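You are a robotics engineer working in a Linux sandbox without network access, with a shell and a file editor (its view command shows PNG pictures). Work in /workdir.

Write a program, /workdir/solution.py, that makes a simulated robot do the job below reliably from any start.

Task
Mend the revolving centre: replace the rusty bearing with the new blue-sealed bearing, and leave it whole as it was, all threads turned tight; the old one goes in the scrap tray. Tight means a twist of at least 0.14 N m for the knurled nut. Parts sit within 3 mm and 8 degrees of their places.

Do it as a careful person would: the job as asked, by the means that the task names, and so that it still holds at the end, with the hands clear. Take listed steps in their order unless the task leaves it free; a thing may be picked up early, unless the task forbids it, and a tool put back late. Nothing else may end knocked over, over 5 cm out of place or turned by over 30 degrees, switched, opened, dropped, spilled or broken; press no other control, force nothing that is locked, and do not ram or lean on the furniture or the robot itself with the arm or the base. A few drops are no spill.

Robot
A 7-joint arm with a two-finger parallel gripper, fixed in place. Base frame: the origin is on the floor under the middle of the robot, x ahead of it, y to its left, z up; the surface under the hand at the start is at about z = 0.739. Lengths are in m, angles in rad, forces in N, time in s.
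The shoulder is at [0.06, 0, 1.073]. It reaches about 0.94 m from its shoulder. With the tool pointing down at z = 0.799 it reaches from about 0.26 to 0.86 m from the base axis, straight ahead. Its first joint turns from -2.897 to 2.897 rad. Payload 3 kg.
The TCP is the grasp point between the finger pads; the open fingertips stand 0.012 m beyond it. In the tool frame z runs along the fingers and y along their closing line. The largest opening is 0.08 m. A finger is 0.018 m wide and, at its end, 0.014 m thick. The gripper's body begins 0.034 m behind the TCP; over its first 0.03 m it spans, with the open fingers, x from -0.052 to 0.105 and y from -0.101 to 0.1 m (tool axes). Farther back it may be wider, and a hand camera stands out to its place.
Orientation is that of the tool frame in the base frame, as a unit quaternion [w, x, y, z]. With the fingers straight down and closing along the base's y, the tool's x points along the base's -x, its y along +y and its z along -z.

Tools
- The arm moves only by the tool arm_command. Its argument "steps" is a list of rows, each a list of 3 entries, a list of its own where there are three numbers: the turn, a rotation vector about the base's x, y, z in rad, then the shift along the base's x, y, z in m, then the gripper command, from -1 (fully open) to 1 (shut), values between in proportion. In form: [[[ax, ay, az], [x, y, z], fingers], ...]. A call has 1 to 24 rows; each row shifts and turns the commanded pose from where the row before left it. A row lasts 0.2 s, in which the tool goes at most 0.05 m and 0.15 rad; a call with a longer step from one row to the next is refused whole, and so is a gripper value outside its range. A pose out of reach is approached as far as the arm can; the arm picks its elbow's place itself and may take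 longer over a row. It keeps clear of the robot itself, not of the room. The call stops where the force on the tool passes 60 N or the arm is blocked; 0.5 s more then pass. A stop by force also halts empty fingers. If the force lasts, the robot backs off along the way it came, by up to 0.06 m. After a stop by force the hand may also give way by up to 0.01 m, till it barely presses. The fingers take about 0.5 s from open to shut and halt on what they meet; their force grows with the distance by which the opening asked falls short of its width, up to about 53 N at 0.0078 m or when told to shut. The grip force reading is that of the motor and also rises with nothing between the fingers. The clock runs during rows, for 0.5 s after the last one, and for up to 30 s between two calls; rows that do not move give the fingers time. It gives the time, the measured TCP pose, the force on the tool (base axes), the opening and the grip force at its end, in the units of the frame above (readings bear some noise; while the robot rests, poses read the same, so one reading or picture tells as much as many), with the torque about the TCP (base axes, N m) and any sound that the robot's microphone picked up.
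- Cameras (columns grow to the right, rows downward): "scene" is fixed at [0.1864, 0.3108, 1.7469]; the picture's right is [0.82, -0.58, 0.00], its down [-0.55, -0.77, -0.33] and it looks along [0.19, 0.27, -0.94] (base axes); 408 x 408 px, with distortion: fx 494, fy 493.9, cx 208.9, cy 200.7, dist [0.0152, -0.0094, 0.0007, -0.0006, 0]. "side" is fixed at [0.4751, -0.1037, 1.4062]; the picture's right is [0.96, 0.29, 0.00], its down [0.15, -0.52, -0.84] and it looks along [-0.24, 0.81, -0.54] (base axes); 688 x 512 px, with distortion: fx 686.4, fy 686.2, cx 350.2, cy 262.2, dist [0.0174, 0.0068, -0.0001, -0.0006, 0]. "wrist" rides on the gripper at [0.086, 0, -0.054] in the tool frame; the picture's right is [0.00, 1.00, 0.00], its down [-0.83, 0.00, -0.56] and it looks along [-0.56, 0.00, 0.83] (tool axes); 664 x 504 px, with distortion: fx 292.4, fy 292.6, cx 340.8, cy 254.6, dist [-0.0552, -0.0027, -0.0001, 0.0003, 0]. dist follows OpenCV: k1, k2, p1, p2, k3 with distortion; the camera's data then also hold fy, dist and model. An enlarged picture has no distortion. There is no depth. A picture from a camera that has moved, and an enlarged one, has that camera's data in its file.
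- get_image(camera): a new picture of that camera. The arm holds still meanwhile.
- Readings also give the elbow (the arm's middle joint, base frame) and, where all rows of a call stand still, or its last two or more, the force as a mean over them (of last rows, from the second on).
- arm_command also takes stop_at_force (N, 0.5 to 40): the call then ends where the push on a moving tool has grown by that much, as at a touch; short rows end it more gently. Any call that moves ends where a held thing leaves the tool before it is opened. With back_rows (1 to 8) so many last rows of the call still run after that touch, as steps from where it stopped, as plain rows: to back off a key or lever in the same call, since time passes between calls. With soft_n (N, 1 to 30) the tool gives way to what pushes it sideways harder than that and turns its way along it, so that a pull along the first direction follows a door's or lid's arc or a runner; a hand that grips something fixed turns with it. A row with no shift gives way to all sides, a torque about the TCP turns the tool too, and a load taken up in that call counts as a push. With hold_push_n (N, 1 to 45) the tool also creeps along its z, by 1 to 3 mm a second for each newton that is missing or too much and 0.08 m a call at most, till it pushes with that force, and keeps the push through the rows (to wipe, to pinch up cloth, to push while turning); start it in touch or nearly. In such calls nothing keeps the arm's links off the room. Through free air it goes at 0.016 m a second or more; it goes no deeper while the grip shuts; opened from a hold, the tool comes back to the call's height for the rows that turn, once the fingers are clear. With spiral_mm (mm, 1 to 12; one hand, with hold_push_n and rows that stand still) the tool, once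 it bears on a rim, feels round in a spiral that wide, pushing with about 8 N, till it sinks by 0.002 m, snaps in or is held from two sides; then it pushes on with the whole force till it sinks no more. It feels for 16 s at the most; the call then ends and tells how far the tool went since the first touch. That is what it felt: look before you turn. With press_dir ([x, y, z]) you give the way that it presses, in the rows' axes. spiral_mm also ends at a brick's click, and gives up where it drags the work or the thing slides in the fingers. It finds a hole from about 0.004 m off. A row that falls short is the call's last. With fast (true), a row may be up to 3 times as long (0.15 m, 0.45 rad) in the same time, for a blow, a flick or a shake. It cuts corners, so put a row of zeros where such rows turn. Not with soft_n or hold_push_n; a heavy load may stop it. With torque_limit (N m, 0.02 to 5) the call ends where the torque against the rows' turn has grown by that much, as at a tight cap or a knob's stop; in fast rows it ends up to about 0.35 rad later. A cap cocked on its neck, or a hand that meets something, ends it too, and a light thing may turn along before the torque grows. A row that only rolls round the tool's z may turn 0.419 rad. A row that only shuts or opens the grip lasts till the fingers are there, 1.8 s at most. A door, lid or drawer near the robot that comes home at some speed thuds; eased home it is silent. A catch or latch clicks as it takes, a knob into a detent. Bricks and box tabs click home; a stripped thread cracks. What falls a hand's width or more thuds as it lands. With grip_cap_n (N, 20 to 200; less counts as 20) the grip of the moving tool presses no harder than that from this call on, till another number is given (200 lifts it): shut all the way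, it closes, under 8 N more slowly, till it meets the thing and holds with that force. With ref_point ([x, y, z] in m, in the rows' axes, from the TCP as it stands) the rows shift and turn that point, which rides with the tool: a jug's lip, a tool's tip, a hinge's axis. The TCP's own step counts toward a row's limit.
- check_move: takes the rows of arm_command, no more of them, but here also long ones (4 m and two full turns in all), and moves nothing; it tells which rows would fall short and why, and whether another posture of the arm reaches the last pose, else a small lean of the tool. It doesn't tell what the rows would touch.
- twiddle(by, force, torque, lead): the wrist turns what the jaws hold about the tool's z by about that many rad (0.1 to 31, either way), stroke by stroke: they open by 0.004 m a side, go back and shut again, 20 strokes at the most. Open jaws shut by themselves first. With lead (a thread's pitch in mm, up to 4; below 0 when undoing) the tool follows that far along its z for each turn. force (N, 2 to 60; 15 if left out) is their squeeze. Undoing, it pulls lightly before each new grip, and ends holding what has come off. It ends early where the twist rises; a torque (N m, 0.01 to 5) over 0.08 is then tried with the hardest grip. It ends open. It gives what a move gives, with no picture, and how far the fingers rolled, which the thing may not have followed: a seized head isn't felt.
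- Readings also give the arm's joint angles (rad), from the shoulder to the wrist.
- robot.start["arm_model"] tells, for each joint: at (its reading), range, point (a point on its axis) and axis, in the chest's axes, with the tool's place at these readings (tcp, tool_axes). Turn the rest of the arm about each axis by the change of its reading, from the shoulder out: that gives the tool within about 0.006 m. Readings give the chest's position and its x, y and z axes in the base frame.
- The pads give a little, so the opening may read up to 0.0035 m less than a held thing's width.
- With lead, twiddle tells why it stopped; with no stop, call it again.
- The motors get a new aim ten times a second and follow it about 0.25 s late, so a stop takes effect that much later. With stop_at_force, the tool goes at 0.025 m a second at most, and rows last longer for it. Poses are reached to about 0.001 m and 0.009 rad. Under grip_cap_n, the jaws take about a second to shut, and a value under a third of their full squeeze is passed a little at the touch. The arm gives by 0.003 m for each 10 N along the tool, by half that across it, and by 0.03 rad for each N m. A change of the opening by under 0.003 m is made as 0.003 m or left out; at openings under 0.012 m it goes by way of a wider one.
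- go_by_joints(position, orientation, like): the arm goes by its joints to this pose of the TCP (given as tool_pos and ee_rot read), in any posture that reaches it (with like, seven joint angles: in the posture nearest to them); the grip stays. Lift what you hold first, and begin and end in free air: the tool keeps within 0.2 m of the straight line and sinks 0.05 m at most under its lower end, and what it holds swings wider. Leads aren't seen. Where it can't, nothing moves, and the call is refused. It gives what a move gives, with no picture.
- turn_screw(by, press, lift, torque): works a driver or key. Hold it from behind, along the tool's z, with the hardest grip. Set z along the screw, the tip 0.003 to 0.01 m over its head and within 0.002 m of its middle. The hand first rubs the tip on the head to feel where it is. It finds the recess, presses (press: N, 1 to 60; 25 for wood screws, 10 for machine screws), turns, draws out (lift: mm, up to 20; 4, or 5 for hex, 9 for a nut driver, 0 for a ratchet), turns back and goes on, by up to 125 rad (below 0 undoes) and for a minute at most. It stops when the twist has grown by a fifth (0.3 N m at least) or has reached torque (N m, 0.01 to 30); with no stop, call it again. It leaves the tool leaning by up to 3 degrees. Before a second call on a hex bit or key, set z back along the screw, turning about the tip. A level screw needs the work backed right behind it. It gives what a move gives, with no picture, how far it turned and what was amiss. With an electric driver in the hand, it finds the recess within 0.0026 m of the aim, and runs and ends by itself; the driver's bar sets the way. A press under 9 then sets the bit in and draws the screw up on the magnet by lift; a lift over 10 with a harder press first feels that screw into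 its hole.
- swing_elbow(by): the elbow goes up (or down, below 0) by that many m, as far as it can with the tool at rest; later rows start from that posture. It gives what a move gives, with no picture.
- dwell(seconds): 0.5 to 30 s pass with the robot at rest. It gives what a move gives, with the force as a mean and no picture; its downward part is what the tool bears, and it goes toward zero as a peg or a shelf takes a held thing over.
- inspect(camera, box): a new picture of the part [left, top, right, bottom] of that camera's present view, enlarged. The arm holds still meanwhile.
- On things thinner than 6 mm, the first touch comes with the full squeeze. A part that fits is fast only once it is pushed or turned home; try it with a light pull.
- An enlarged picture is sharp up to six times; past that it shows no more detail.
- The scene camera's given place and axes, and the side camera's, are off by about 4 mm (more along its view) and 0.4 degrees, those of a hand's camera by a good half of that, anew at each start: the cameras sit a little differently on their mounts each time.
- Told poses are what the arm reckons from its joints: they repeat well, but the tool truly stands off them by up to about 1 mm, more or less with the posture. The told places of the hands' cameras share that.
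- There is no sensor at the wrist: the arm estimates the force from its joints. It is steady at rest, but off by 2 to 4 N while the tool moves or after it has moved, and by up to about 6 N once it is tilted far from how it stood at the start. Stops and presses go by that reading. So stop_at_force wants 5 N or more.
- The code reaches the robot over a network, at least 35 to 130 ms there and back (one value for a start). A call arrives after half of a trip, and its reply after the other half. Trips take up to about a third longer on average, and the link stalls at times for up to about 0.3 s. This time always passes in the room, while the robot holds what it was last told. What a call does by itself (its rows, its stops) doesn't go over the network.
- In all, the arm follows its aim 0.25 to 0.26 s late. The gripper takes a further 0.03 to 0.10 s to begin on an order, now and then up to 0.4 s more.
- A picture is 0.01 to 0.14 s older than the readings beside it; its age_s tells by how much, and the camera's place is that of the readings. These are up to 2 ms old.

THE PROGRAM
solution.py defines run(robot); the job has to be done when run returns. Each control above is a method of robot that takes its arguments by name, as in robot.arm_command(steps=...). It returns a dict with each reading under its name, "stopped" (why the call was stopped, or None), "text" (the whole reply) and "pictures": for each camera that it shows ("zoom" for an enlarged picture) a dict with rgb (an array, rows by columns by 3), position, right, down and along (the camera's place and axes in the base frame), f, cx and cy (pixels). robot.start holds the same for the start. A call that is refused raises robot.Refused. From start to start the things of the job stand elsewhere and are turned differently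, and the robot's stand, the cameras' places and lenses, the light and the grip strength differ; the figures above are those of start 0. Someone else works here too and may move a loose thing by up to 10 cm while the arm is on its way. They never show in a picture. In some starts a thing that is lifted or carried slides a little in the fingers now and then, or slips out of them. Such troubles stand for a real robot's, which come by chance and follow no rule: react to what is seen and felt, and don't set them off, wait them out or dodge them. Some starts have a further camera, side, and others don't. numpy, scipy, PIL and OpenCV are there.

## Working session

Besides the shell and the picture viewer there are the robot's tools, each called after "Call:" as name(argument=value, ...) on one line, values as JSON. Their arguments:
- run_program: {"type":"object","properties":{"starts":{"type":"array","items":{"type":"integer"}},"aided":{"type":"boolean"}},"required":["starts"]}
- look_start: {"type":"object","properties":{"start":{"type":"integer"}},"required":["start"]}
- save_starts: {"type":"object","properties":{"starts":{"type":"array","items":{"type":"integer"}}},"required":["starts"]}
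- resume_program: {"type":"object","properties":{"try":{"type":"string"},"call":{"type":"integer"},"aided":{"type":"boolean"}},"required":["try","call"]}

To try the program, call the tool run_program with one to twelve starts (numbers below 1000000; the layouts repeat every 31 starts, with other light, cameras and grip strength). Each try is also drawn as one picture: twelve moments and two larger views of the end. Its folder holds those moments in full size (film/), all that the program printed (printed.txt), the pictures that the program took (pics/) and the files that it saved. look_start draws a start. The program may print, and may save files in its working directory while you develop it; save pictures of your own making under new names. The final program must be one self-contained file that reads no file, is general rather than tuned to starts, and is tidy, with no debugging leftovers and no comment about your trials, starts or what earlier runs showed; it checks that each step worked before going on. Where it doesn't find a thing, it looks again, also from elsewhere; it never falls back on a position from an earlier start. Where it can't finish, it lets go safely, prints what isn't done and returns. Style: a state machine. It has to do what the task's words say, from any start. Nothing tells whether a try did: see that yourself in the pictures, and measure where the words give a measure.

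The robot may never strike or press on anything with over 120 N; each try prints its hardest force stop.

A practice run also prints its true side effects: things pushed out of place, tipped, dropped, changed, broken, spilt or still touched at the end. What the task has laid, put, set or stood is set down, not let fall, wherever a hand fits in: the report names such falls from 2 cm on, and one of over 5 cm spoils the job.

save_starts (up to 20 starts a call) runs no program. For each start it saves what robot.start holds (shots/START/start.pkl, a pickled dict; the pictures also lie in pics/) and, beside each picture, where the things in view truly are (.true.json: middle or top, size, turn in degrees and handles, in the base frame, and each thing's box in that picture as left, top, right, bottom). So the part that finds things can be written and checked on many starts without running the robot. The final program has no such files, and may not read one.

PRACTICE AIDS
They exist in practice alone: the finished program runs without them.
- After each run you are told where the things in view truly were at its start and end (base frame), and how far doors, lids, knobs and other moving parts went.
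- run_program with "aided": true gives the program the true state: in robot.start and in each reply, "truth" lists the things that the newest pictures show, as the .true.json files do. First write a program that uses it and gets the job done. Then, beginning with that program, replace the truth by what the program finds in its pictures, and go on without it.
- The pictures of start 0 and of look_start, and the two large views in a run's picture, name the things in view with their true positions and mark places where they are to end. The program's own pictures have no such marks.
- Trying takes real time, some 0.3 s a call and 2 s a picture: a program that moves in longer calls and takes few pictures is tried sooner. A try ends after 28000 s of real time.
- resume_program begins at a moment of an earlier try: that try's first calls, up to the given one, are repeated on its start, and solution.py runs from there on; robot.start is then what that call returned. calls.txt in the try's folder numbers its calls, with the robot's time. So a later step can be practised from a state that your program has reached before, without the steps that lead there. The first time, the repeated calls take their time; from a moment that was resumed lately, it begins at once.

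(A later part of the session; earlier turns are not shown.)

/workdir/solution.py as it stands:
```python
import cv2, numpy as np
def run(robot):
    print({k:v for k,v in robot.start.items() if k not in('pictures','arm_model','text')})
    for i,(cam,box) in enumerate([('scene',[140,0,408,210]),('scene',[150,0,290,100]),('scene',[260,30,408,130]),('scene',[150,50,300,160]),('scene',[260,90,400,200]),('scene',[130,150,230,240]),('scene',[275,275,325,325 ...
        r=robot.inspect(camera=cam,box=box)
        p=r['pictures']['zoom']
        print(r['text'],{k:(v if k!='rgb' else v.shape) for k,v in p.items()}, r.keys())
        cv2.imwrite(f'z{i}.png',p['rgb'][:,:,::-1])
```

Call:
run_program(starts=[1], aided=true)

```text
start 1: the program ran to its end; ended at 1 s after 7 calls; force stops 0; side effects: none; picture: runs/003_start1/film.png
truly, at the start (base frame, m): blue-sealed bearing middle [0.606, 0.3, 0.75], turned 157.0 degrees; centre head middle [0.507, 0.579, 0.851], turned -56.0 degrees; scrap top [0.588, 0.463, 0.75], turned 20.0 degrees
truly, at the end (base frame, m): blue-sealed bearing middle [0.606, 0.3, 0.75], turned 157.0 degrees; centre head middle [0.507, 0.579, 0.851], turned -56.0 degrees; scrap top [0.588, 0.463, 0.75], turned 20.0 degrees
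 '1.52 times; it has an f, cx and cy of its own', 'truth', 'pictures'])
2.92 times; it has an f, cx and cy of its own {'position': array([0.3747, 0.236 , 1.7475]), 'right': array([ 0.8599, -0.5105,  0.    ]), 'down': array([-0.4819, -0.8116, -0.3304]), 'along': array([ 0.1687,  0.2841, -0.9439]), 'f': 1605.1, 'cx': 171.5, 'cy': 607.5, 'age_s': 0.071, 'rgb': (408, 408, 3)} dict_keys(['stopped', 'text', '2.92 times; it has an f, cx and cy of its own', 'truth', 'pictures'])
2.76 times; it has an f, cx and cy of its own {'position': array([0.3747, 0.236 , 1.7475]), 'right': array([ 0.8599, -0.5105,  0.    ]), 'down': array([-0.4819, -0.8116, -0.3304]), 'along': array([ 0.1687,  0.2841, -0.9439]), 'f': 1519.5, 'cx': -141.0, 'cy': 536.8, 'age_s': 0.084, 'rgb': (408, 408, 3)} dict_keys(['stopped', 'text', '2.76 times; it has an f, cx and cy of its own', 'truth', 'pictures'])
2.72 times; it has an f, cx and cy of its own {'position': array([0.3747, 0.236 , 1.7475]), 'right': array([ 0.8599, -0.5105,  0.    ]), 'down': array([-0.4819, -0.8116, -0.3304]), 'along': array([ 0.1687,  0.2841, -0.9439]), 'f': 1498.0, 'cx': 160.1, 'cy': 464.2, 'age_s': 0.097, 'rgb': (408, 408, 3)} dict_keys(['stopped', 'text', '2.72 times; it has an f, cx and cy of its own', 'truth', 'pictures'])
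2.92 times; it has an f, cx and cy of its own {'position': array([0.3747, 0.236 , 1.7475]), 'right': array([ 0.8599, -0.5105,  0.    ]), 'down': array([-0.4819, -0.8116, -0.3304]), 'along': array([ 0.1687,  0.2841, -0.9439]), 'f': 1607.1, 'cx': -149.4, 'cy': 366.5, 'age_s': 0.087, 'rgb': (408, 408, 3)} dict_keys(['stopped', 'text', '2.92 times; it has an f, cx and cy of its own', 'truth', 'pictures'])
4.08 times; it has an f, cx and cy of its own {'position': array([0.3747, 0.236 , 1.7475]), 'right': array([ 0.8599, -0.5105,  0.    ]), 'down': array([-0.4819, -0.8116, -0.3304]), 'along': array([ 0.1687,  0.2841, -0.9439]), 'f': 2247.0, 'cx': 321.8, 'cy': 227.2, 'age_s': 0.067, 'rgb': (408, 408, 3)} dict_keys(['stopped', 'text', '4.08 times; it has an f, cx and cy of its own', 'truth', 'pictures'])
8.16 times; it has an f, cx and cy of its own {'position': array([0.3747, 0.236 , 1.7475]), 'right': array([ 0.8599, -0.5105,  0.    ]), 'down': array([-0.4819, -0.8116, -0.3304]), 'along': array([ 0.1687,  0.2841, -0.9439]), 'f': 4494.0, 'cx': -539.0, 'cy': -605.8, 'age_s': 0.091, 'rgb': (408, 408, 3)} dict_keys(['stopped', 'text', '8.16 times; it has an f, cx and cy of its own', 'truth', 'pictures'])
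```

```bash
cd /workdir && ls -R runs/003_start1 | head -60; cat runs/003_start1/calls.txt; head -c 2500 runs/003_start1/printed.txt; python3 -c "
import cv2,numpy as np
I=[cv2.resize(cv2.imread(f'runs/003_start1/z{i}.png'),None,fx=1.5,fy=1.5,interpolation=cv2.INTER_CUBIC) for i in range(1,7)]
cv2.imwrite('m.png',np.vstack([np.hstack([I[0],I[1],I[4]]),np.hstack([I[2],I[3],I[5]])]))"
```

```text
runs/003_start1:
calls.txt
film
film.png
pics
printed.txt
solution.py
z0.png
z1.png
z2.png
z3.png
z4.png
z5.png
z6.png

runs/003_start1/film:
00_0s.png
01_0s.png
02_0s.png
03_0s.png
04_0s.png
05_0s.png
06_1s.png
07_1s.png
08_1s.png
09_1s.png
10_1s.png
11_1s.png

runs/003_start1/pics:
000_scene.json
000_scene.png
000_side.json
000_side.png
000_wrist.json
000_wrist.png
001_zoom.json
001_zoom.png
002_zoom.json
002_zoom.png
003_zoom.json
003_zoom.png
004_zoom.json
004_zoom.png
005_zoom.json
005_zoom.png
006_zoom.json
006_zoom.png
007_zoom.json
007_zoom.png
1 0.1 s inspect
2 0.1 s inspect
3 0.2 s inspect
4 0.3 s inspect
5 0.4 s inspect
6 0.5 s inspect
7 0.6 s inspect
{'stopped': None, 't': 0.0, 'tool_pos': [0.1106, 0.5115, 1.0792], 'ee_rot': [0.0, 0.0, 1.0, 0.0], 'force': [0.0, 0.0, 0.0], 'torque': [0.0, 0.0, 0.0], 'opening': 0.0801, 'grasp_force': 0.1, 'joint angles': [1.344, -0.106, 0.124, 2.171, 0.016, 1.077, 1.459], 'elbow': [0.0611, 0.0491, 1.3961], 'chest position': [-0.0001, 0.0001, 1.0731], 'chest axes': [[1.0, 0.0003, 0.0], [-0.0003, 1.0, 0.0], [0.0, 0.0, 1.0]], 'truth': [{'name': 'blue-sealed bearing', 'centre': [0.606, 0.3, 0.75], 'size': [0.042, 0.042, 0.012], 'yaw': 157.0, 'tilt': 0, 'foot_top_z': [0.744, 0.756]}, {'name': 'centre head', 'centre': [0.507, 0.579, 0.851], 'size': [0.054, 0.054, 0.081], 'yaw': -56.0, 'tilt': 0, 'foot_top_z': [0.811, 0.891]}, {'name': 'scrap',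 'top': [0.588, 0.463, 0.75], 'size': [0.126, 0.096], 'yaw': 20.0}]}
1.52 times; it has an f, cx and cy of its own {'position': array([0.3747, 0.236 , 1.7475]), 'right': array([ 0.8599, -0.5105,  0.    ]), 'down': array([-0.4819, -0.8116, -0.3304]), 'along': array([ 0.1687,  0.2841, -0.9439]), 'f': 838.9, 'cx': 104.8, 'cy': 317.5, 'age_s': 0.091, 'rgb': (408, 408, 3)} dict_keys(['stopped', 'text', '1.52 times; it has an f, cx and cy of its own', 'truth', 'pictures'])
2.92 times; it has an f, cx and cy of its own {'position': array([0.3747, 0.236 , 1.7475]), 'right': array([ 0.8599, -0.5105,  0.    ]), 'down': array([-0.4819, -0.8116, -0.3304]), 'along': array([ 0.1687,  0.2841, -0.9439]), 'f': 1605.1, 'cx': 171.5, 'cy': 607.5, 'age_s': 0.071, 'rgb': (408, 408, 3)} dict_keys(['stopped', 'text', '2.92 times; it has an f, cx and cy of its own', 'truth', 'pictures'])
2.76 times; it has an f, cx and cy of its own {'position': array([0.3747, 0.236 , 1.7475]), 'right': array([ 0.8599, -0.5105,  0.    ]), 'down': array([-0.4819, -0.8116, -0.3304]), 'along': array([ 0.1687,  0.2841, -0.9439]), 'f': 1519.5, 'cx': -141.0, 'cy': 536.8, 'age_s': 0.084, 'rgb': (408, 408, 3)} dict_keys(['stopped', 'text', '2.76 times; it has an f, cx and cy of its own', 'truth', 'pictures'])
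2.72 times; it has an f, cx and cy of its own {'position': array([0.3747, 0.236 , 1.7475]), 'right': array([ 0.8599, -0.5105,  0.    ]), 'down': array([-0.4819, -0.8116, -0.3304]), 'along': array([ 0.1687,  0.2841, -0.9439]), 'f': 1498.0, 'cx': 160.1, 'cy': 464.2, 'age_s': 0.097, 'rgb': (408, 408, 3)} dict_keys(['stopped', 'text', '2.72 times; it has an f, cx and cy of its own', 'truth', 'pictures'])
2.92 times; it has an f, cx and cy of its own {'position': array([0.3747, 0.236 , 1
```

View /workdir/m.png

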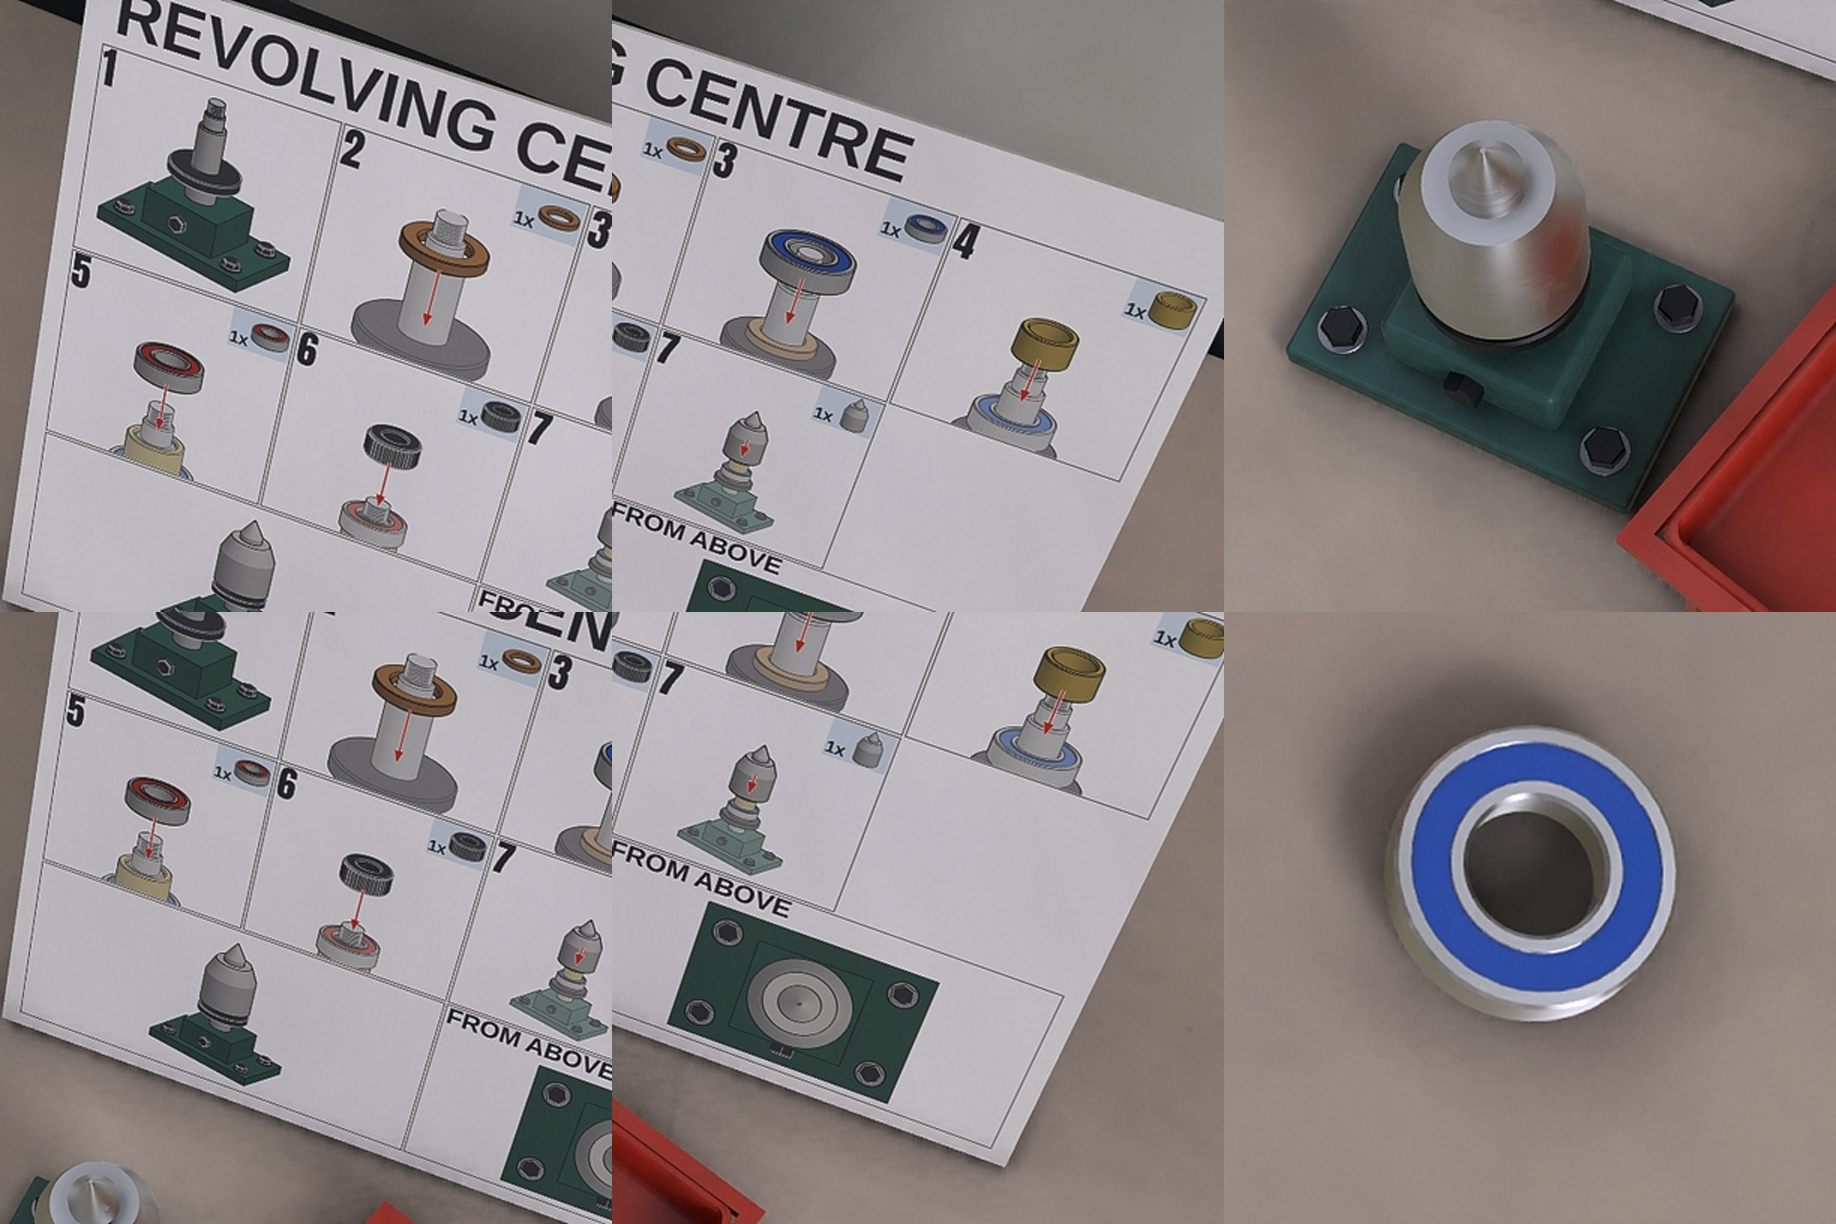

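View /workdir/m_scene2.png

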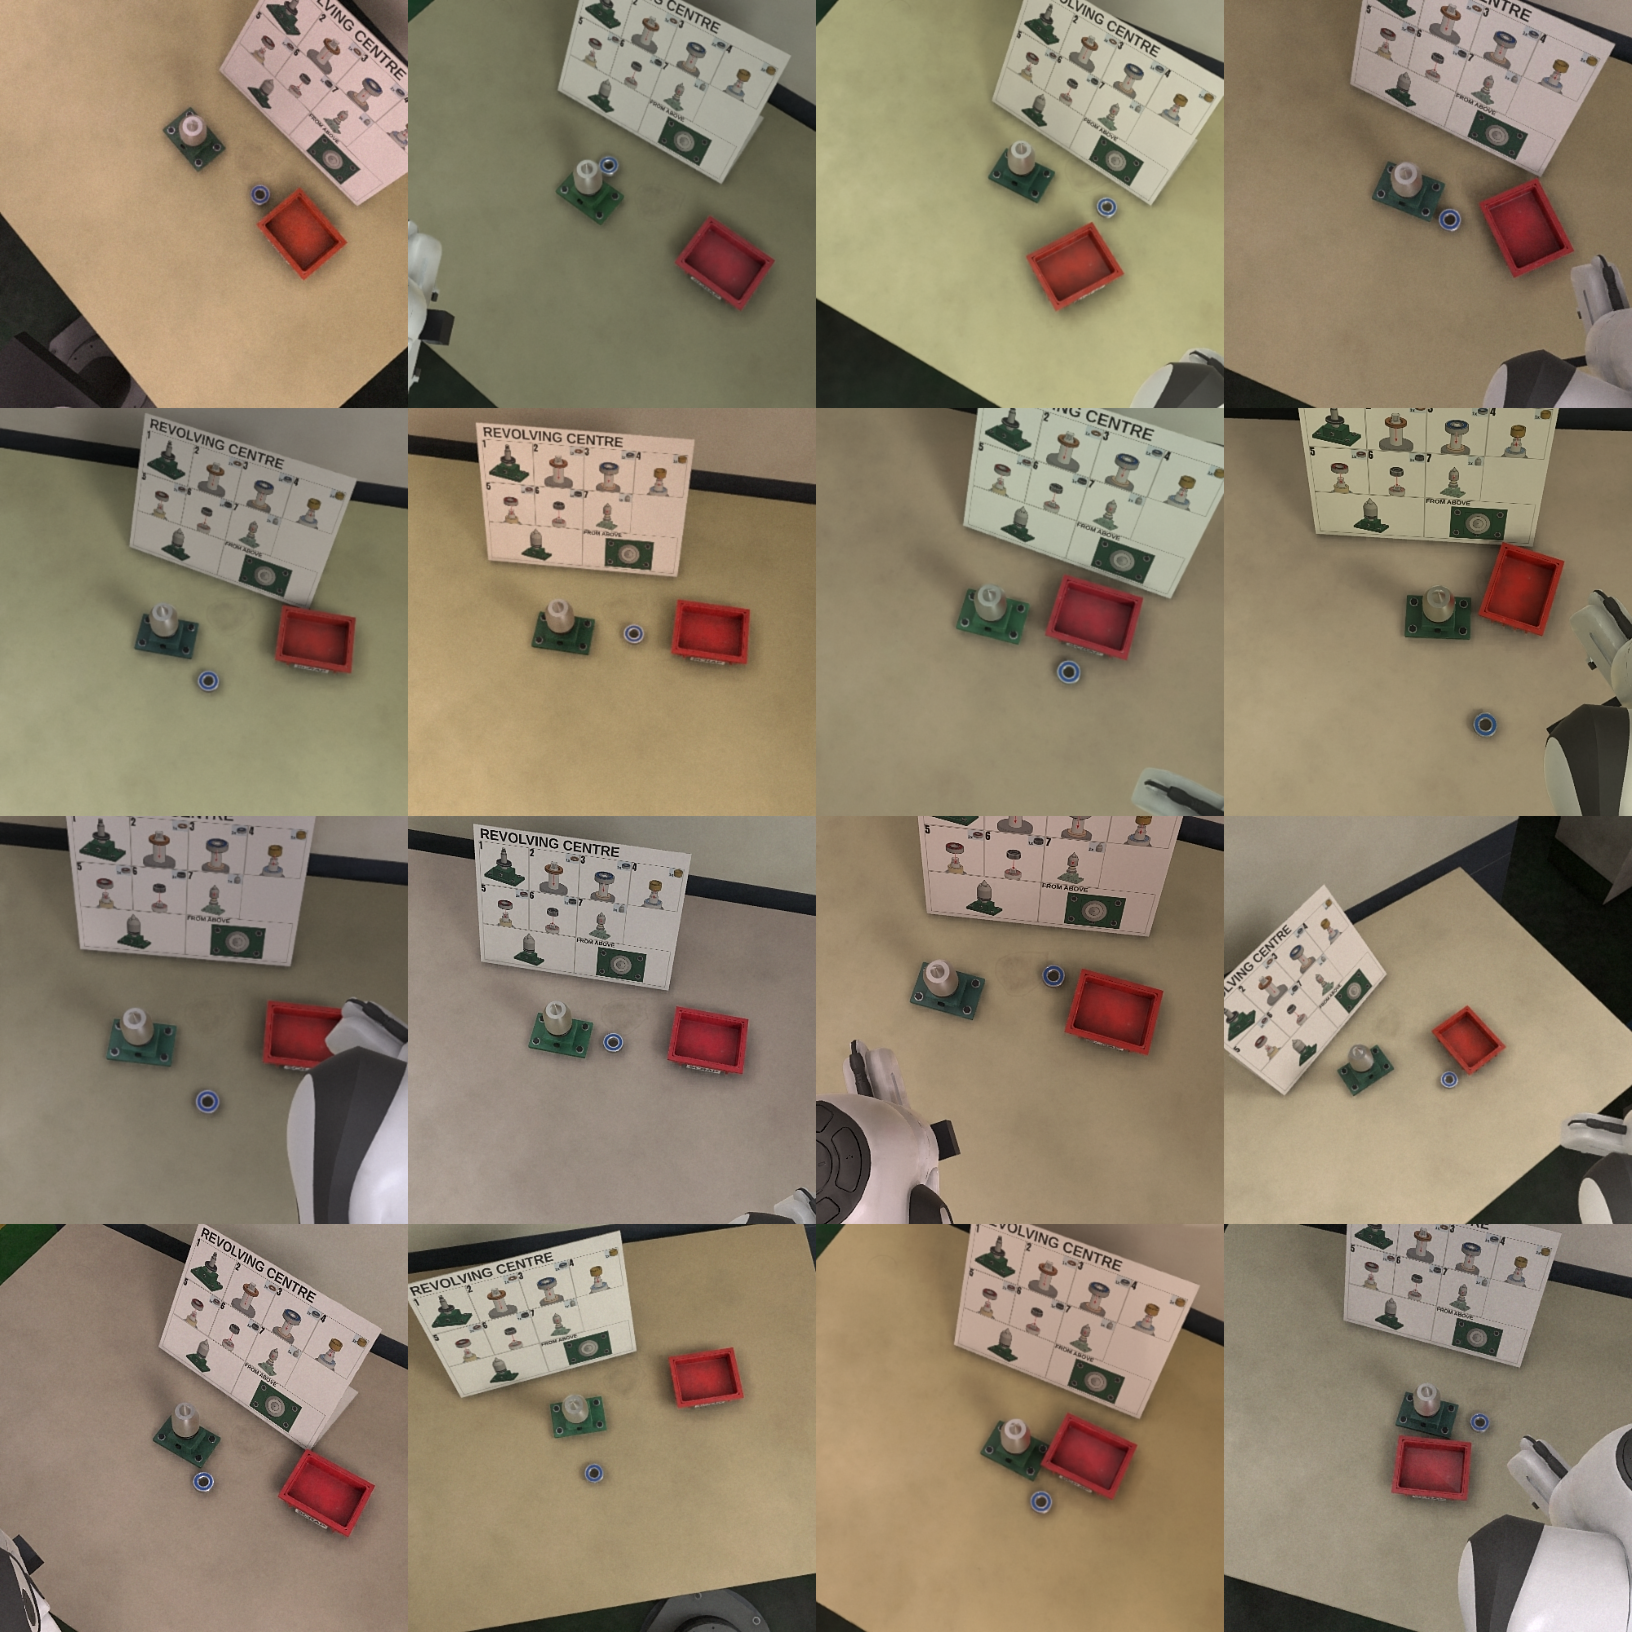

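```bash
cd /workdir && python3 -c "
import cv2,numpy as np
I=[cv2.resize(cv2.imread(f'shots/{s}/pics/000_side.png'),(600,450)) for s in [2,8,17,13,26,3]]
cv2.imwrite('m.png',np.vstack([np.hstack(I[:3]),np.hstack(I[3:])]))"
```

```text
(no output)
```

View /workdir/m.png

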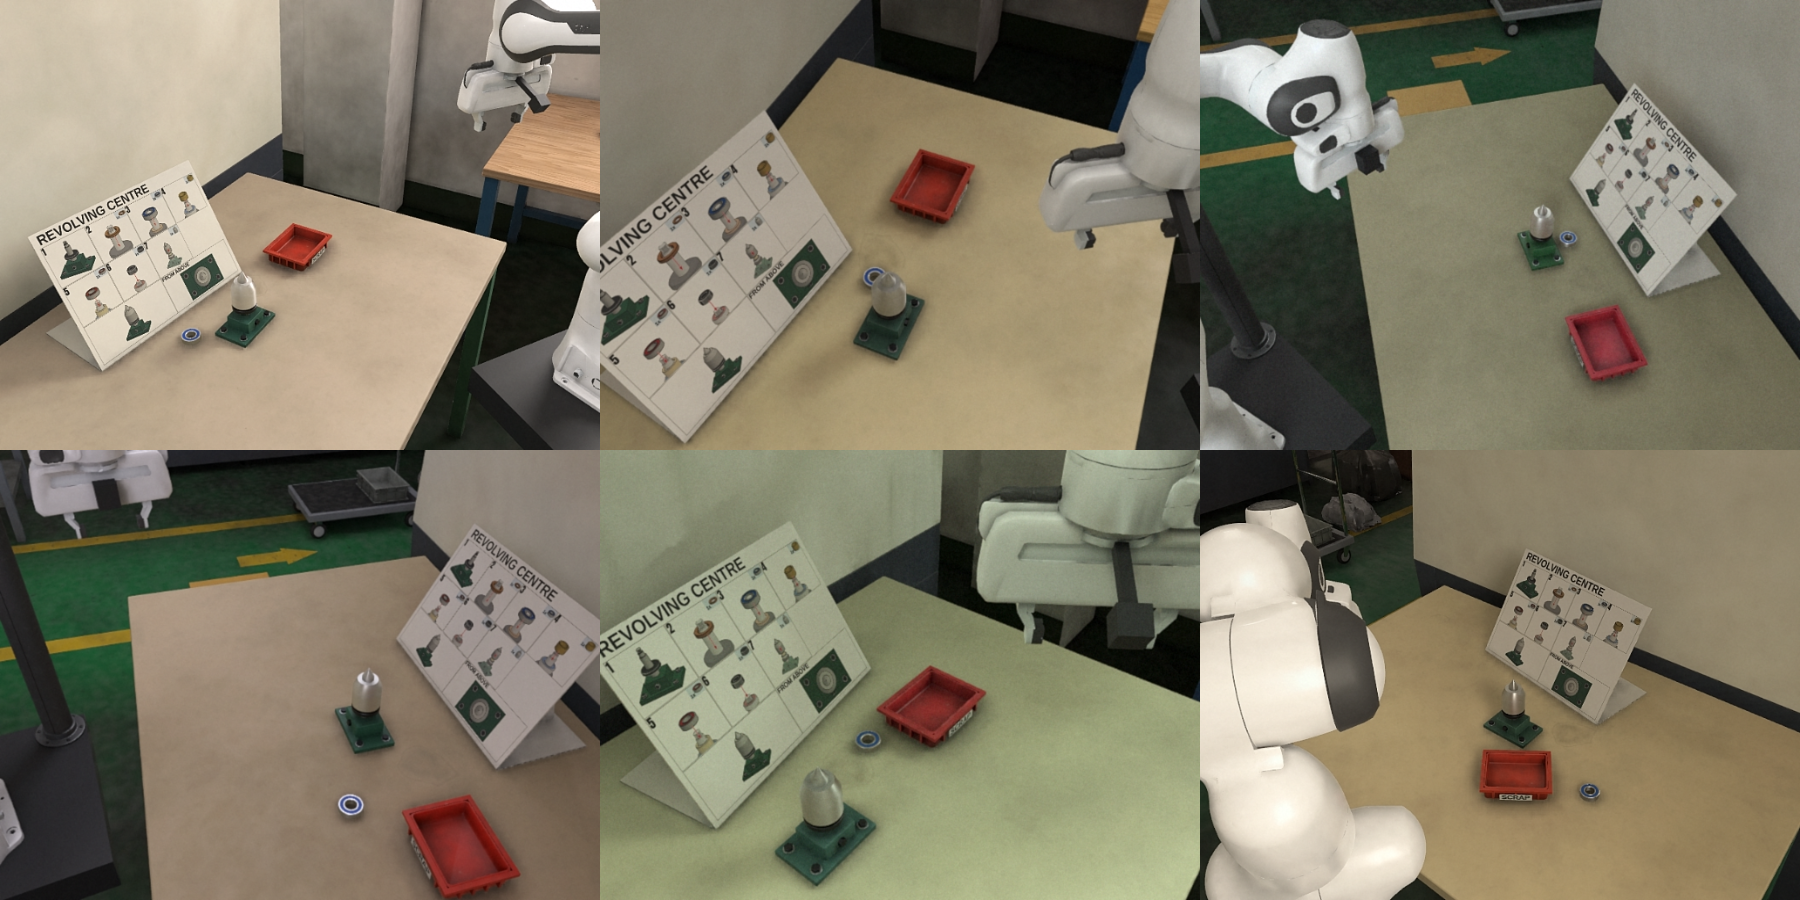

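```bash
mkdir -p /workdir/dev && cd /workdir && cat > dev/base.py <<'EOF'
import cv2, numpy as np, pickle, time
from scipy.spatial.transform import Rotation as Rot
np.set_printoptions(precision=4, suppress=True, linewidth=160)
def down(yaw, tilt=0.0):
    return Rot.from_euler('z', yaw) * Rot.from_euler('y', np.pi - tilt)
def q2r(q): return Rot.from_quat([q[1],q[2],q[3],q[0]])
def gval(w): return float(np.clip(1-w/0.04,-1,1))
class A:
    def __init__(s, robot):
        s.r=robot; s.last=robot.start; s.g=-1.0; s.n=0; s.T={}
        if 'tool_pos' not in s.last: s.last=robot.dwell(seconds=0.5)
        s.up(robot.start)
    def up(s,r):
        for t in r.get('truth',[]) or []: s.T[t['name']]=t
        if 'tool_pos' in r: s.last=r
        return r
    @property
    def p(s): return np.array(s.last['tool_pos'])
    @property
    def R(s): return q2r(s.last['ee_rot'])
    def show(s,tag=''):
        l=s.last; z=s.R.apply([0,0,1])
        print(tag,'t',l['t'],'p',l['tool_pos'],'z',z[:2],'F',l['force'],'T',l['torque'],'o',l['opening'],'g',l['grasp_force'],'j7',l['joint angles'][6],l['stopped'],{k:v for k,v in l.items() if k not in ('t','tool_pos','ee_rot','force','torque','opening','grasp_force','joint angles','elbow','chest position','chest axes','stopped','text','pictures','truth','arm_model')})
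    def cmd(s,rows,**k):
        return s.up(s.r.arm_command(steps=rows,**k))
    def move(s,p,R=None,step=0.045,rstep=0.14,rest=0,**k):
        R=s.R if R is None else R
        d=np.array(p)-s.p; w=(R*s.R.inv()).as_rotvec()
        n=int(max(1,np.ceil(np.linalg.norm(d)/step),np.ceil(np.linalg.norm(w)/rstep)))
        rows=[[(w/n).tolist(),(d/n).tolist(),s.g]]*n+[[[0,0,0],[0,0,0],s.g]]*rest
        for i in range(0,len(rows),24):
            r=s.cmd(rows[i:i+24],**k)
            if r['stopped']: break
        return r
    def grip(s,w,n=1,**k):
        s.g=gval(w); return s.cmd([[[0,0,0],[0,0,0],s.g]]*n,**k)
    def save(s,pic,name):
        cv2.imwrite(name+'.png',pic['rgb'][:,:,::-1]); pickle.dump(dict(pic=dict(pic),p=s.p,q=s.last['ee_rot'],o=s.last['opening']),open(name+'.pkl','wb'))
    def img(s,cam,name=None):
        pic=s.up(s.r.get_image(camera=cam))['pictures'][cam]
        if name: s.save(pic,name)
        return pic
    def campic(s,cam):
        pic=dict(s.cams[cam])
        if cam=='wrist':
            for k in('right','down','along'): pic[k]=s.R.apply(s.wt[k])
            pic['position']=s.p+s.R.apply(s.wt['position'])
        return pic
    def initcams(s):
        s.cams={c:s.img(c) for c in ('wrist','scene','side')} if len(s.r.start.get('pictures',{}))<3 else s.r.start['pictures']
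        w=s.cams['wrist']; Ri=s.R.inv()
        s.wt={k:Ri.apply(w[k]) for k in('right','down','along')}; s.wt['position']=Ri.apply(w['position']-s.p)
    def zoom(s,cam,P,rad,name=None):
        c=s.campic(cam); uv=proj(c,P); h=rad*c['f']/np.dot(np.array(P)-c['position'],c['along'])
        H,W=c['rgb'].shape[:2]
        box=[int(max(0,uv[0]-h)),int(max(0,uv[1]-h)),int(min(W,uv[0]+h)),int(min(H,uv[1]+h))]
        pic=s.up(s.r.inspect(camera=cam,box=box))['pictures']['zoom']
        if name: s.save(pic,name)
        return pic
def proj(c,P):
    d=np.asarray(P,float)-c['position']; z=d@c['along']; x=d@c['right']/z; y=d@c['down']/z
    if 'dist' in c:
        k1,k2,p1,p2,k3=c['dist']; r2=x*x+y*y; f=1+k1*r2+k2*r2*r2+k3*r2**3
        x,y=x*f+2*p1*x*y+p2*(r2+2*x*x), y*f+p1*(r2+2*y*y)+2*p2*x*y
    return np.stack([c['cx']+c['f']*x,c['cy']+c.get('fy',c['f'])*y],-1)
EOF
cat > dev/e1.py <<'EOF'
def run(robot):
    a=A(robot); a.initcams(); print(a.wt)
    h=a.T['centre head']; c=np.array(h['centre']); top=h['foot_top_z'][1]; tab=h['foot_top_z'][0]-0.067
    yaw=np.arctan2(c[1],c[0]-0.06); u=np.array([np.cos(yaw),np.sin(yaw),0])
    t0=time.time()
    tgt=np.array([c[0],c[1],top+0.06])
    r=a.move(tgt,down(yaw)); print(time.time()-t0, r['text'], list(r['pictures'])); print(tgt-a.p,(down(yaw)*a.R.inv()).as_rotvec())
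    for i in range(3):
        r=a.cmd([[[0,0,0],[0,0,0],-1]]); print('zero',tgt-a.p,(down(yaw)*a.R.inv()).as_rotvec())
    for i in range(4):
        r=a.move(tgt,down(yaw)); print('corr',tgt-a.p,(down(yaw)*a.R.inv()).as_rotvec(), r['force'])
    print(time.time()-t0)
    a.img('wrist','w0'); a.zoom('wrist',c,0.06,'z0'); print(time.time()-t0)
    a.move(c-u*0.14+[0,0,0.08],down(yaw,0.9)); a.move(c-u*0.07+[0,0,0.07],down(yaw,0.9)); a.show()
    a.img('wrist','w1'); a.zoom('wrist',c-[0,0,0.03],0.085,'z1'); a.zoom('wrist',c,0.05,'z2')
    a.zoom('side',a.p+[0,0,0.03],0.15,'z3')
    print(robot.check_move(steps=[[[0,0,0],[0.3,0.3,0],-1]])['text'])
    print(robot.check_move(steps=[[[0,0,0],[0.0,0.0,0.05],-1]]))
EOF
cat dev/base.py dev/e1.py > solution.py
```

```text
(no output)
```

Call:
run_program(starts=[11], aided=true)

```text
start 11: the program ran to its end; ended at 15 s after 18 calls; force stops 0; side effects: none; picture: runs/004_start11/film.png
truly, at the start (base frame, m): blue-sealed bearing middle [0.499, 0.538, 0.749], turned 89.0 degrees; centre head middle [0.417, 0.608, 0.85], turned -53.0 degrees; scrap top [0.631, 0.394, 0.749], turned -53.0 degrees
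truly, at the end (base frame, m): blue-sealed bearing middle [0.499, 0.538, 0.749], turned 89.0 degrees; centre head middle [0.417, 0.608, 0.85], turned -53.0 degrees; scrap top [0.631, 0.394, 0.749], turned -53.0 degrees; centre leaflet middle [0.541, 0.813, 0.876], turned -58.0 degrees; scrap tray middle [0.631, 0.394, 0.76], turned -53.0 degrees
{'right': array([0.0013, 1.    , 0.0007]), 'down': array([-0.8268,  0.0015, -0.5625]), 'along': array([-0.5625,  0.0002,  0.8268]), 'position': array([ 0.0854,  0.    , -0.0551])}
0.9299163818359375 t: 3.1
tool_pos: [0.4167, 0.6071, 0.9517]
ee_rot: [0.0, -0.495, 0.869, -0.001]
force: [-0.8, -1.1, 1.7]
torque: [0.22, -0.14, -0.15]
opening: 0.08
grasp_force: 0.1
joint angles: [1.129, 0.597, -0.11, 1.524, 0.072, 1.025, -0.035]
elbow: [0.173, 0.2179, 1.2879]
joints allow a turn about the tool's z of: [2.269, -3.84]
chest position: [0.0001, 0.0, 1.073]
chest axes: [[1.0, 0.0, 0.0], [0.0, 1.0, 0.0], [0.0, 0.0, 1.0]] []
[ 0.0003  0.0009 -0.0007] [0.0017 0.001  0.0043]
zero [0.0004 0.0007 0.    ] [0.0017 0.001  0.0043]
zero [ 0.0004  0.0007 -0.0001] [0.0017 0.001  0.0043]
zero [ 0.0003  0.0007 -0.0001] [0.0017 0.001  0.0043]
corr [-0.0006  0.      0.    ] [ 0.0007  0.0027 -0.0056] [0.6, 0.1, 0.4]
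corr [0.001  0.0003 0.0011] [-0.0052 -0.003   0.0043] [1.1, 1.3, 1.4]
corr [-0.0003 -0.0006 -0.0007] [0.0035 0.002  0.0016] [1.9, -0.4, 0.8]
corr [-0.0002  0.0004 -0.0003] [-0.0017 -0.001  -0.0046] [1.6, -0.6, 1.7]
3.024000883102417
4.044804811477661
 t 14.2 p [0.3828, 0.5474, 0.919] z [0.4002 0.6718] F [0.7, 0.9, -0.2] T [-0.07, -0.19, -0.15] o 0.08 g 0.0 j7 -1.813 None {"joints allow a turn about the tool's z of": [4.712, -0.873]}
would fall short: row 1 (row 1: the arm is stretched; short by 0.127 m and 0.0 rad; no clear posture reaches the last pose from here)
{'stopped': None, 'text': 'every row is in reach', 'every row is in reach': '', 'truth': [{'name': 'blue-sealed bearing', 'centre': [0.499, 0.538, 0.749], 'size': [0.042, 0.042, 0.012], 'yaw': 89.0, 'tilt': 0, 'foot_top_z': [0.743, 0.755]}, {'name': 'centre head', 'centre': [0.417, 0.608, 0.85], 'size': [0.054, 0.054, 0.081], 'yaw': -53.0, 'tilt': 0, 'foot_top_z': [0.81, 0.891]}, {'name': 'scrap', 'top': [0.631, 0.394, 0.749], 'size': [0.126, 0.096], 'yaw': -53.0}, {'name': 'centre leaflet', 'centre': [0.541, 0.813, 0.876], 'size': [0.42, 0.193, 0.265], 'yaw': -58.0, 'tilt': 0, 'foot_top_z': [0.743, 1.008]}, {'name': 'scrap tray', 'centre': [0.631, 0.394, 0.76], 'size': [0.134, 0.104, 0.035], 'yaw': -53.0, 'tilt': 0, 'foot_top_z': [0.743, 0.778]}], 'pictures': {}}
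```

```bash
cd /workdir && cat > dev/mont.py <<'EOF'
import sys,cv2,numpy as np,glob,os
def mont(files,cols=3,h=500,out='/workdir/m.png',label=True):
    I=[]
    for f in files:
        im=cv2.imread(f) if isinstance(f,str) else f
        im=cv2.resize(im,(int(im.shape[1]*h/im.shape[0]),h),interpolation=cv2.INTER_AREA if h<im.shape[0] else cv2.INTER_CUBIC)
        if label and isinstance(f,str): cv2.putText(im,os.path.basename(f)[:-4],(3,14),0,0.5,(0,255,255),1)
        I.append(im)
    rows=[np.hstack(I[i:i+cols]) for i in range(0,len(I),cols)]
    W=max(r.shape[1] for r in rows)
    cv2.imwrite(out,np.vstack([np.pad(r,((0,0),(0,W-r.shape[1]),(0,0))) for r in rows]))
if __name__=='__main__':
    d=sys.argv[1]
    if d=='last': d=sorted(glob.glob('/workdir/runs/*'),key=os.path.getmtime)[-1]
    elif d.isdigit(): d=glob.glob(f'/workdir/runs/{int(d):03d}_*')[0]
    fs=[]
    for n in sys.argv[4:]: fs+=sorted(glob.glob(f'{d}/{n}.png'))
    mont(fs,int(sys.argv[2]),int(sys.argv[3]))
EOF
python3 dev/mont.py last 3 504 w0 z0 w1 z1 z2 z3
```

```text
(no output)
```

View /workdir/m.png

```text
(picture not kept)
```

```bash
cd /workdir && cat > dev/tools.py <<'EOF'
import sys; sys.path.insert(0,'/workdir/dev')
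from base import *
from mont import mont
import glob,os,json
def rd(n): 
    return sorted(glob.glob('/workdir/runs/*'),key=os.path.getmtime)[-1] if n=='last' else glob.glob(f'/workdir/runs/{int(n):03d}_*')[0]
def load(n,name): return pickle.load(open(f'{rd(n)}/{name}.pkl','rb'))
def profile_view(pic,xy,z0,z1,rmax=0.035,res=0.0001,zref=0):
    """resample the picture on the silhouette surface of bodies of revolution about the vertical axis at xy"""
    d=np.array(xy)-pic['position'][:2]; D=np.linalg.norm(d); u=d/D; v=np.array([u[1],-u[0]])
    r=np.arange(-rmax,rmax,res); z=np.arange(z1,z0,-res)
    Rr,Z=np.meshgrid(r,z); s=Rr/D
    XY=np.array(xy)+(Rr*np.sqrt(1-s*s))[...,None]*v-(Rr*s)[...,None]*u
    uv=proj(pic,np.dstack([XY,Z+zref])).astype(np.float32)
    im=cv2.remap(pic['rgb'][:,:,::-1].copy(),uv[...,0],uv[...,1],cv2.INTER_CUBIC)
    for zz in np.arange(np.ceil(z0*200)/200,z1,0.005):
        y=int(round((z1-zz)/res)); im[y:y+1,::4]=(0,0,255); cv2.putText(im,f'{zz*1000:.0f}',(0,y),0,0.4,(0,0,255))
    for rr in np.arange(-0.03,0.031,0.005):
        x=int(round((rr+rmax)/res)); im[::4,x:x+1]=(0,0,255); cv2.putText(im,f'{rr*1000:.0f}',(x,10),0,0.4,(0,0,255))
    return im
def ray(c,uv):
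    uv=np.array(uv,float).reshape(-1,2)
    x=np.stack([(uv[:,0]-c['cx'])/c['f'],(uv[:,1]-c['cy'])/c.get('fy',c['f'])],1)
    if 'dist' in c: x=cv2.undistortPoints(x[:,None],np.eye(3),np.array(c['dist']))[:,0]
    return (c['along']+x[:,:1]*c['right']+x[:,1:]*c['down']).squeeze()
def onz(c,uv,z):
    d=ray(c,uv); return c['position']+d*((z-c['position'][2])/d[...,2])[...,None]
EOF
cat > /tmp/a.py <<'EOF'
import sys; sys.path.insert(0,'/workdir/dev')
from tools import *
a=load(4,'z0')['pic']; b=load(4,'z2')['pic']; c=load(4,'z1')['pic']
d1=ray(a,[988-664,373]); d2=ray(b,[988-664,977-504])
t=np.linalg.lstsq(np.stack([d1,-d2],1),b['position']-a['position'],rcond=None)[0]
P=a['position']+d1*t[0]; print(P,b['position']+d2*t[1])
P=b['position']+d2*t[1]
mont([profile_view(c,P[:2],0.03,0.155,zref=0.743,res=0.000125)],1,1000)
EOF
python3 /tmp/a.py
```

```text
[0.419  0.6086 0.8943] [0.4187 0.6088 0.8943]
```

View /workdir/m.png

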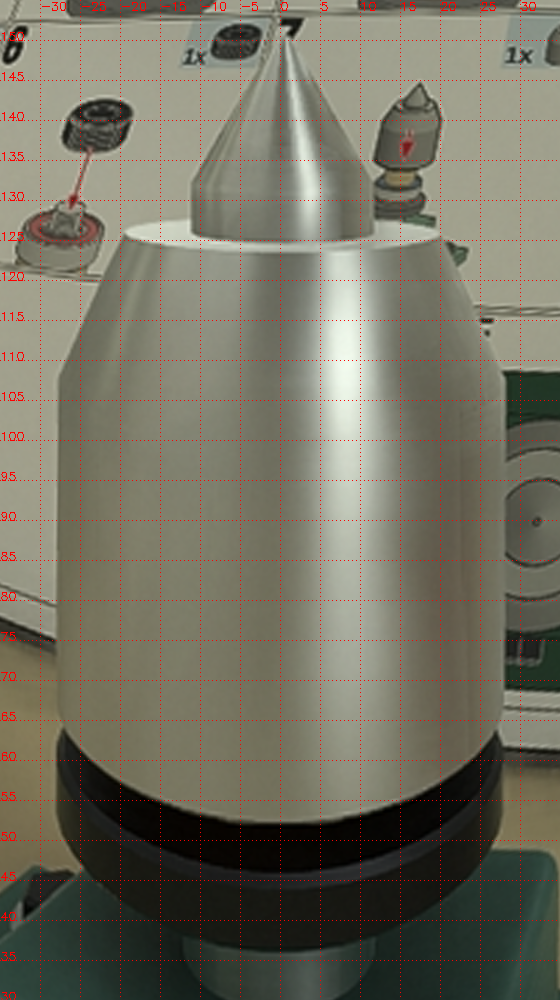

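```bash
cd /workdir && cat > dev/e2.py <<'EOF'
def run(robot):
    a=A(robot); a.initcams()
    h=a.T['centre head']; c=np.array(h['centre']); tab=h['foot_top_z'][0]-0.067
    yaw=np.arctan2(c[1],c[0]-0.06); u=np.array([np.cos(yaw),np.sin(yaw),0]); v=np.array([-u[1],u[0],0]); R=down(yaw)
    S=np.array([c[0],c[1],tab]); Z=np.array([0,0,1.])
    a.move(S+Z*0.21,R)
    a.zoom('wrist',a.p+a.R.apply([0,0.042,0]),0.02,'padR'); a.zoom('wrist',a.p+a.R.apply([0,-0.042,0]),0.02,'padL'); a.zoom('side',a.p,0.06,'padS')
    a.move(S+Z*0.137,R,step=0.02); a.move(S+Z*0.1362,R); a.show('at')
    a.grip(0); a.show('grip'); a.zoom('wrist',a.p,0.04,'g0')
    for i in range(4):
        a.cmd([[[0,0,0],[0,0,0.003],1]]*1); a.show('lift'); 
    a.cmd([[[0,0,0],[0,0,0.01],1]]*7); a.show('lift'); a.zoom('wrist',a.p-Z*0.03,0.07,'g1'); print(a.T['centre head'])
    Q=S-u*0.15+v*0.2
    a.move(Q+Z*0.22,R); a.move(Q+Z*0.08,R);a.show()
    a.move(Q+Z*0.06,R,step=0.002,stop_at_force=6); a.show('down')
    a.grip(0.08); a.move(Q+Z*0.2,R)
    a.move(S+Z*0.17,R); a.zoom('wrist',S+Z*0.09,0.04,'s0'); a.zoom('side',S+Z*0.09,0.05,'s1'); a.zoom('scene',S+Z*0.09,0.05,'s2')
    a.move(S-u*0.06+Z*0.16,down(yaw,0.8)); a.show()
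    a.zoom('wrist',S+Z*0.09,0.045,'s3')
    for t in a.T.values(): print(t)
EOF
cat dev/base.py dev/e2.py > solution.py
```

```text
(no output)
```

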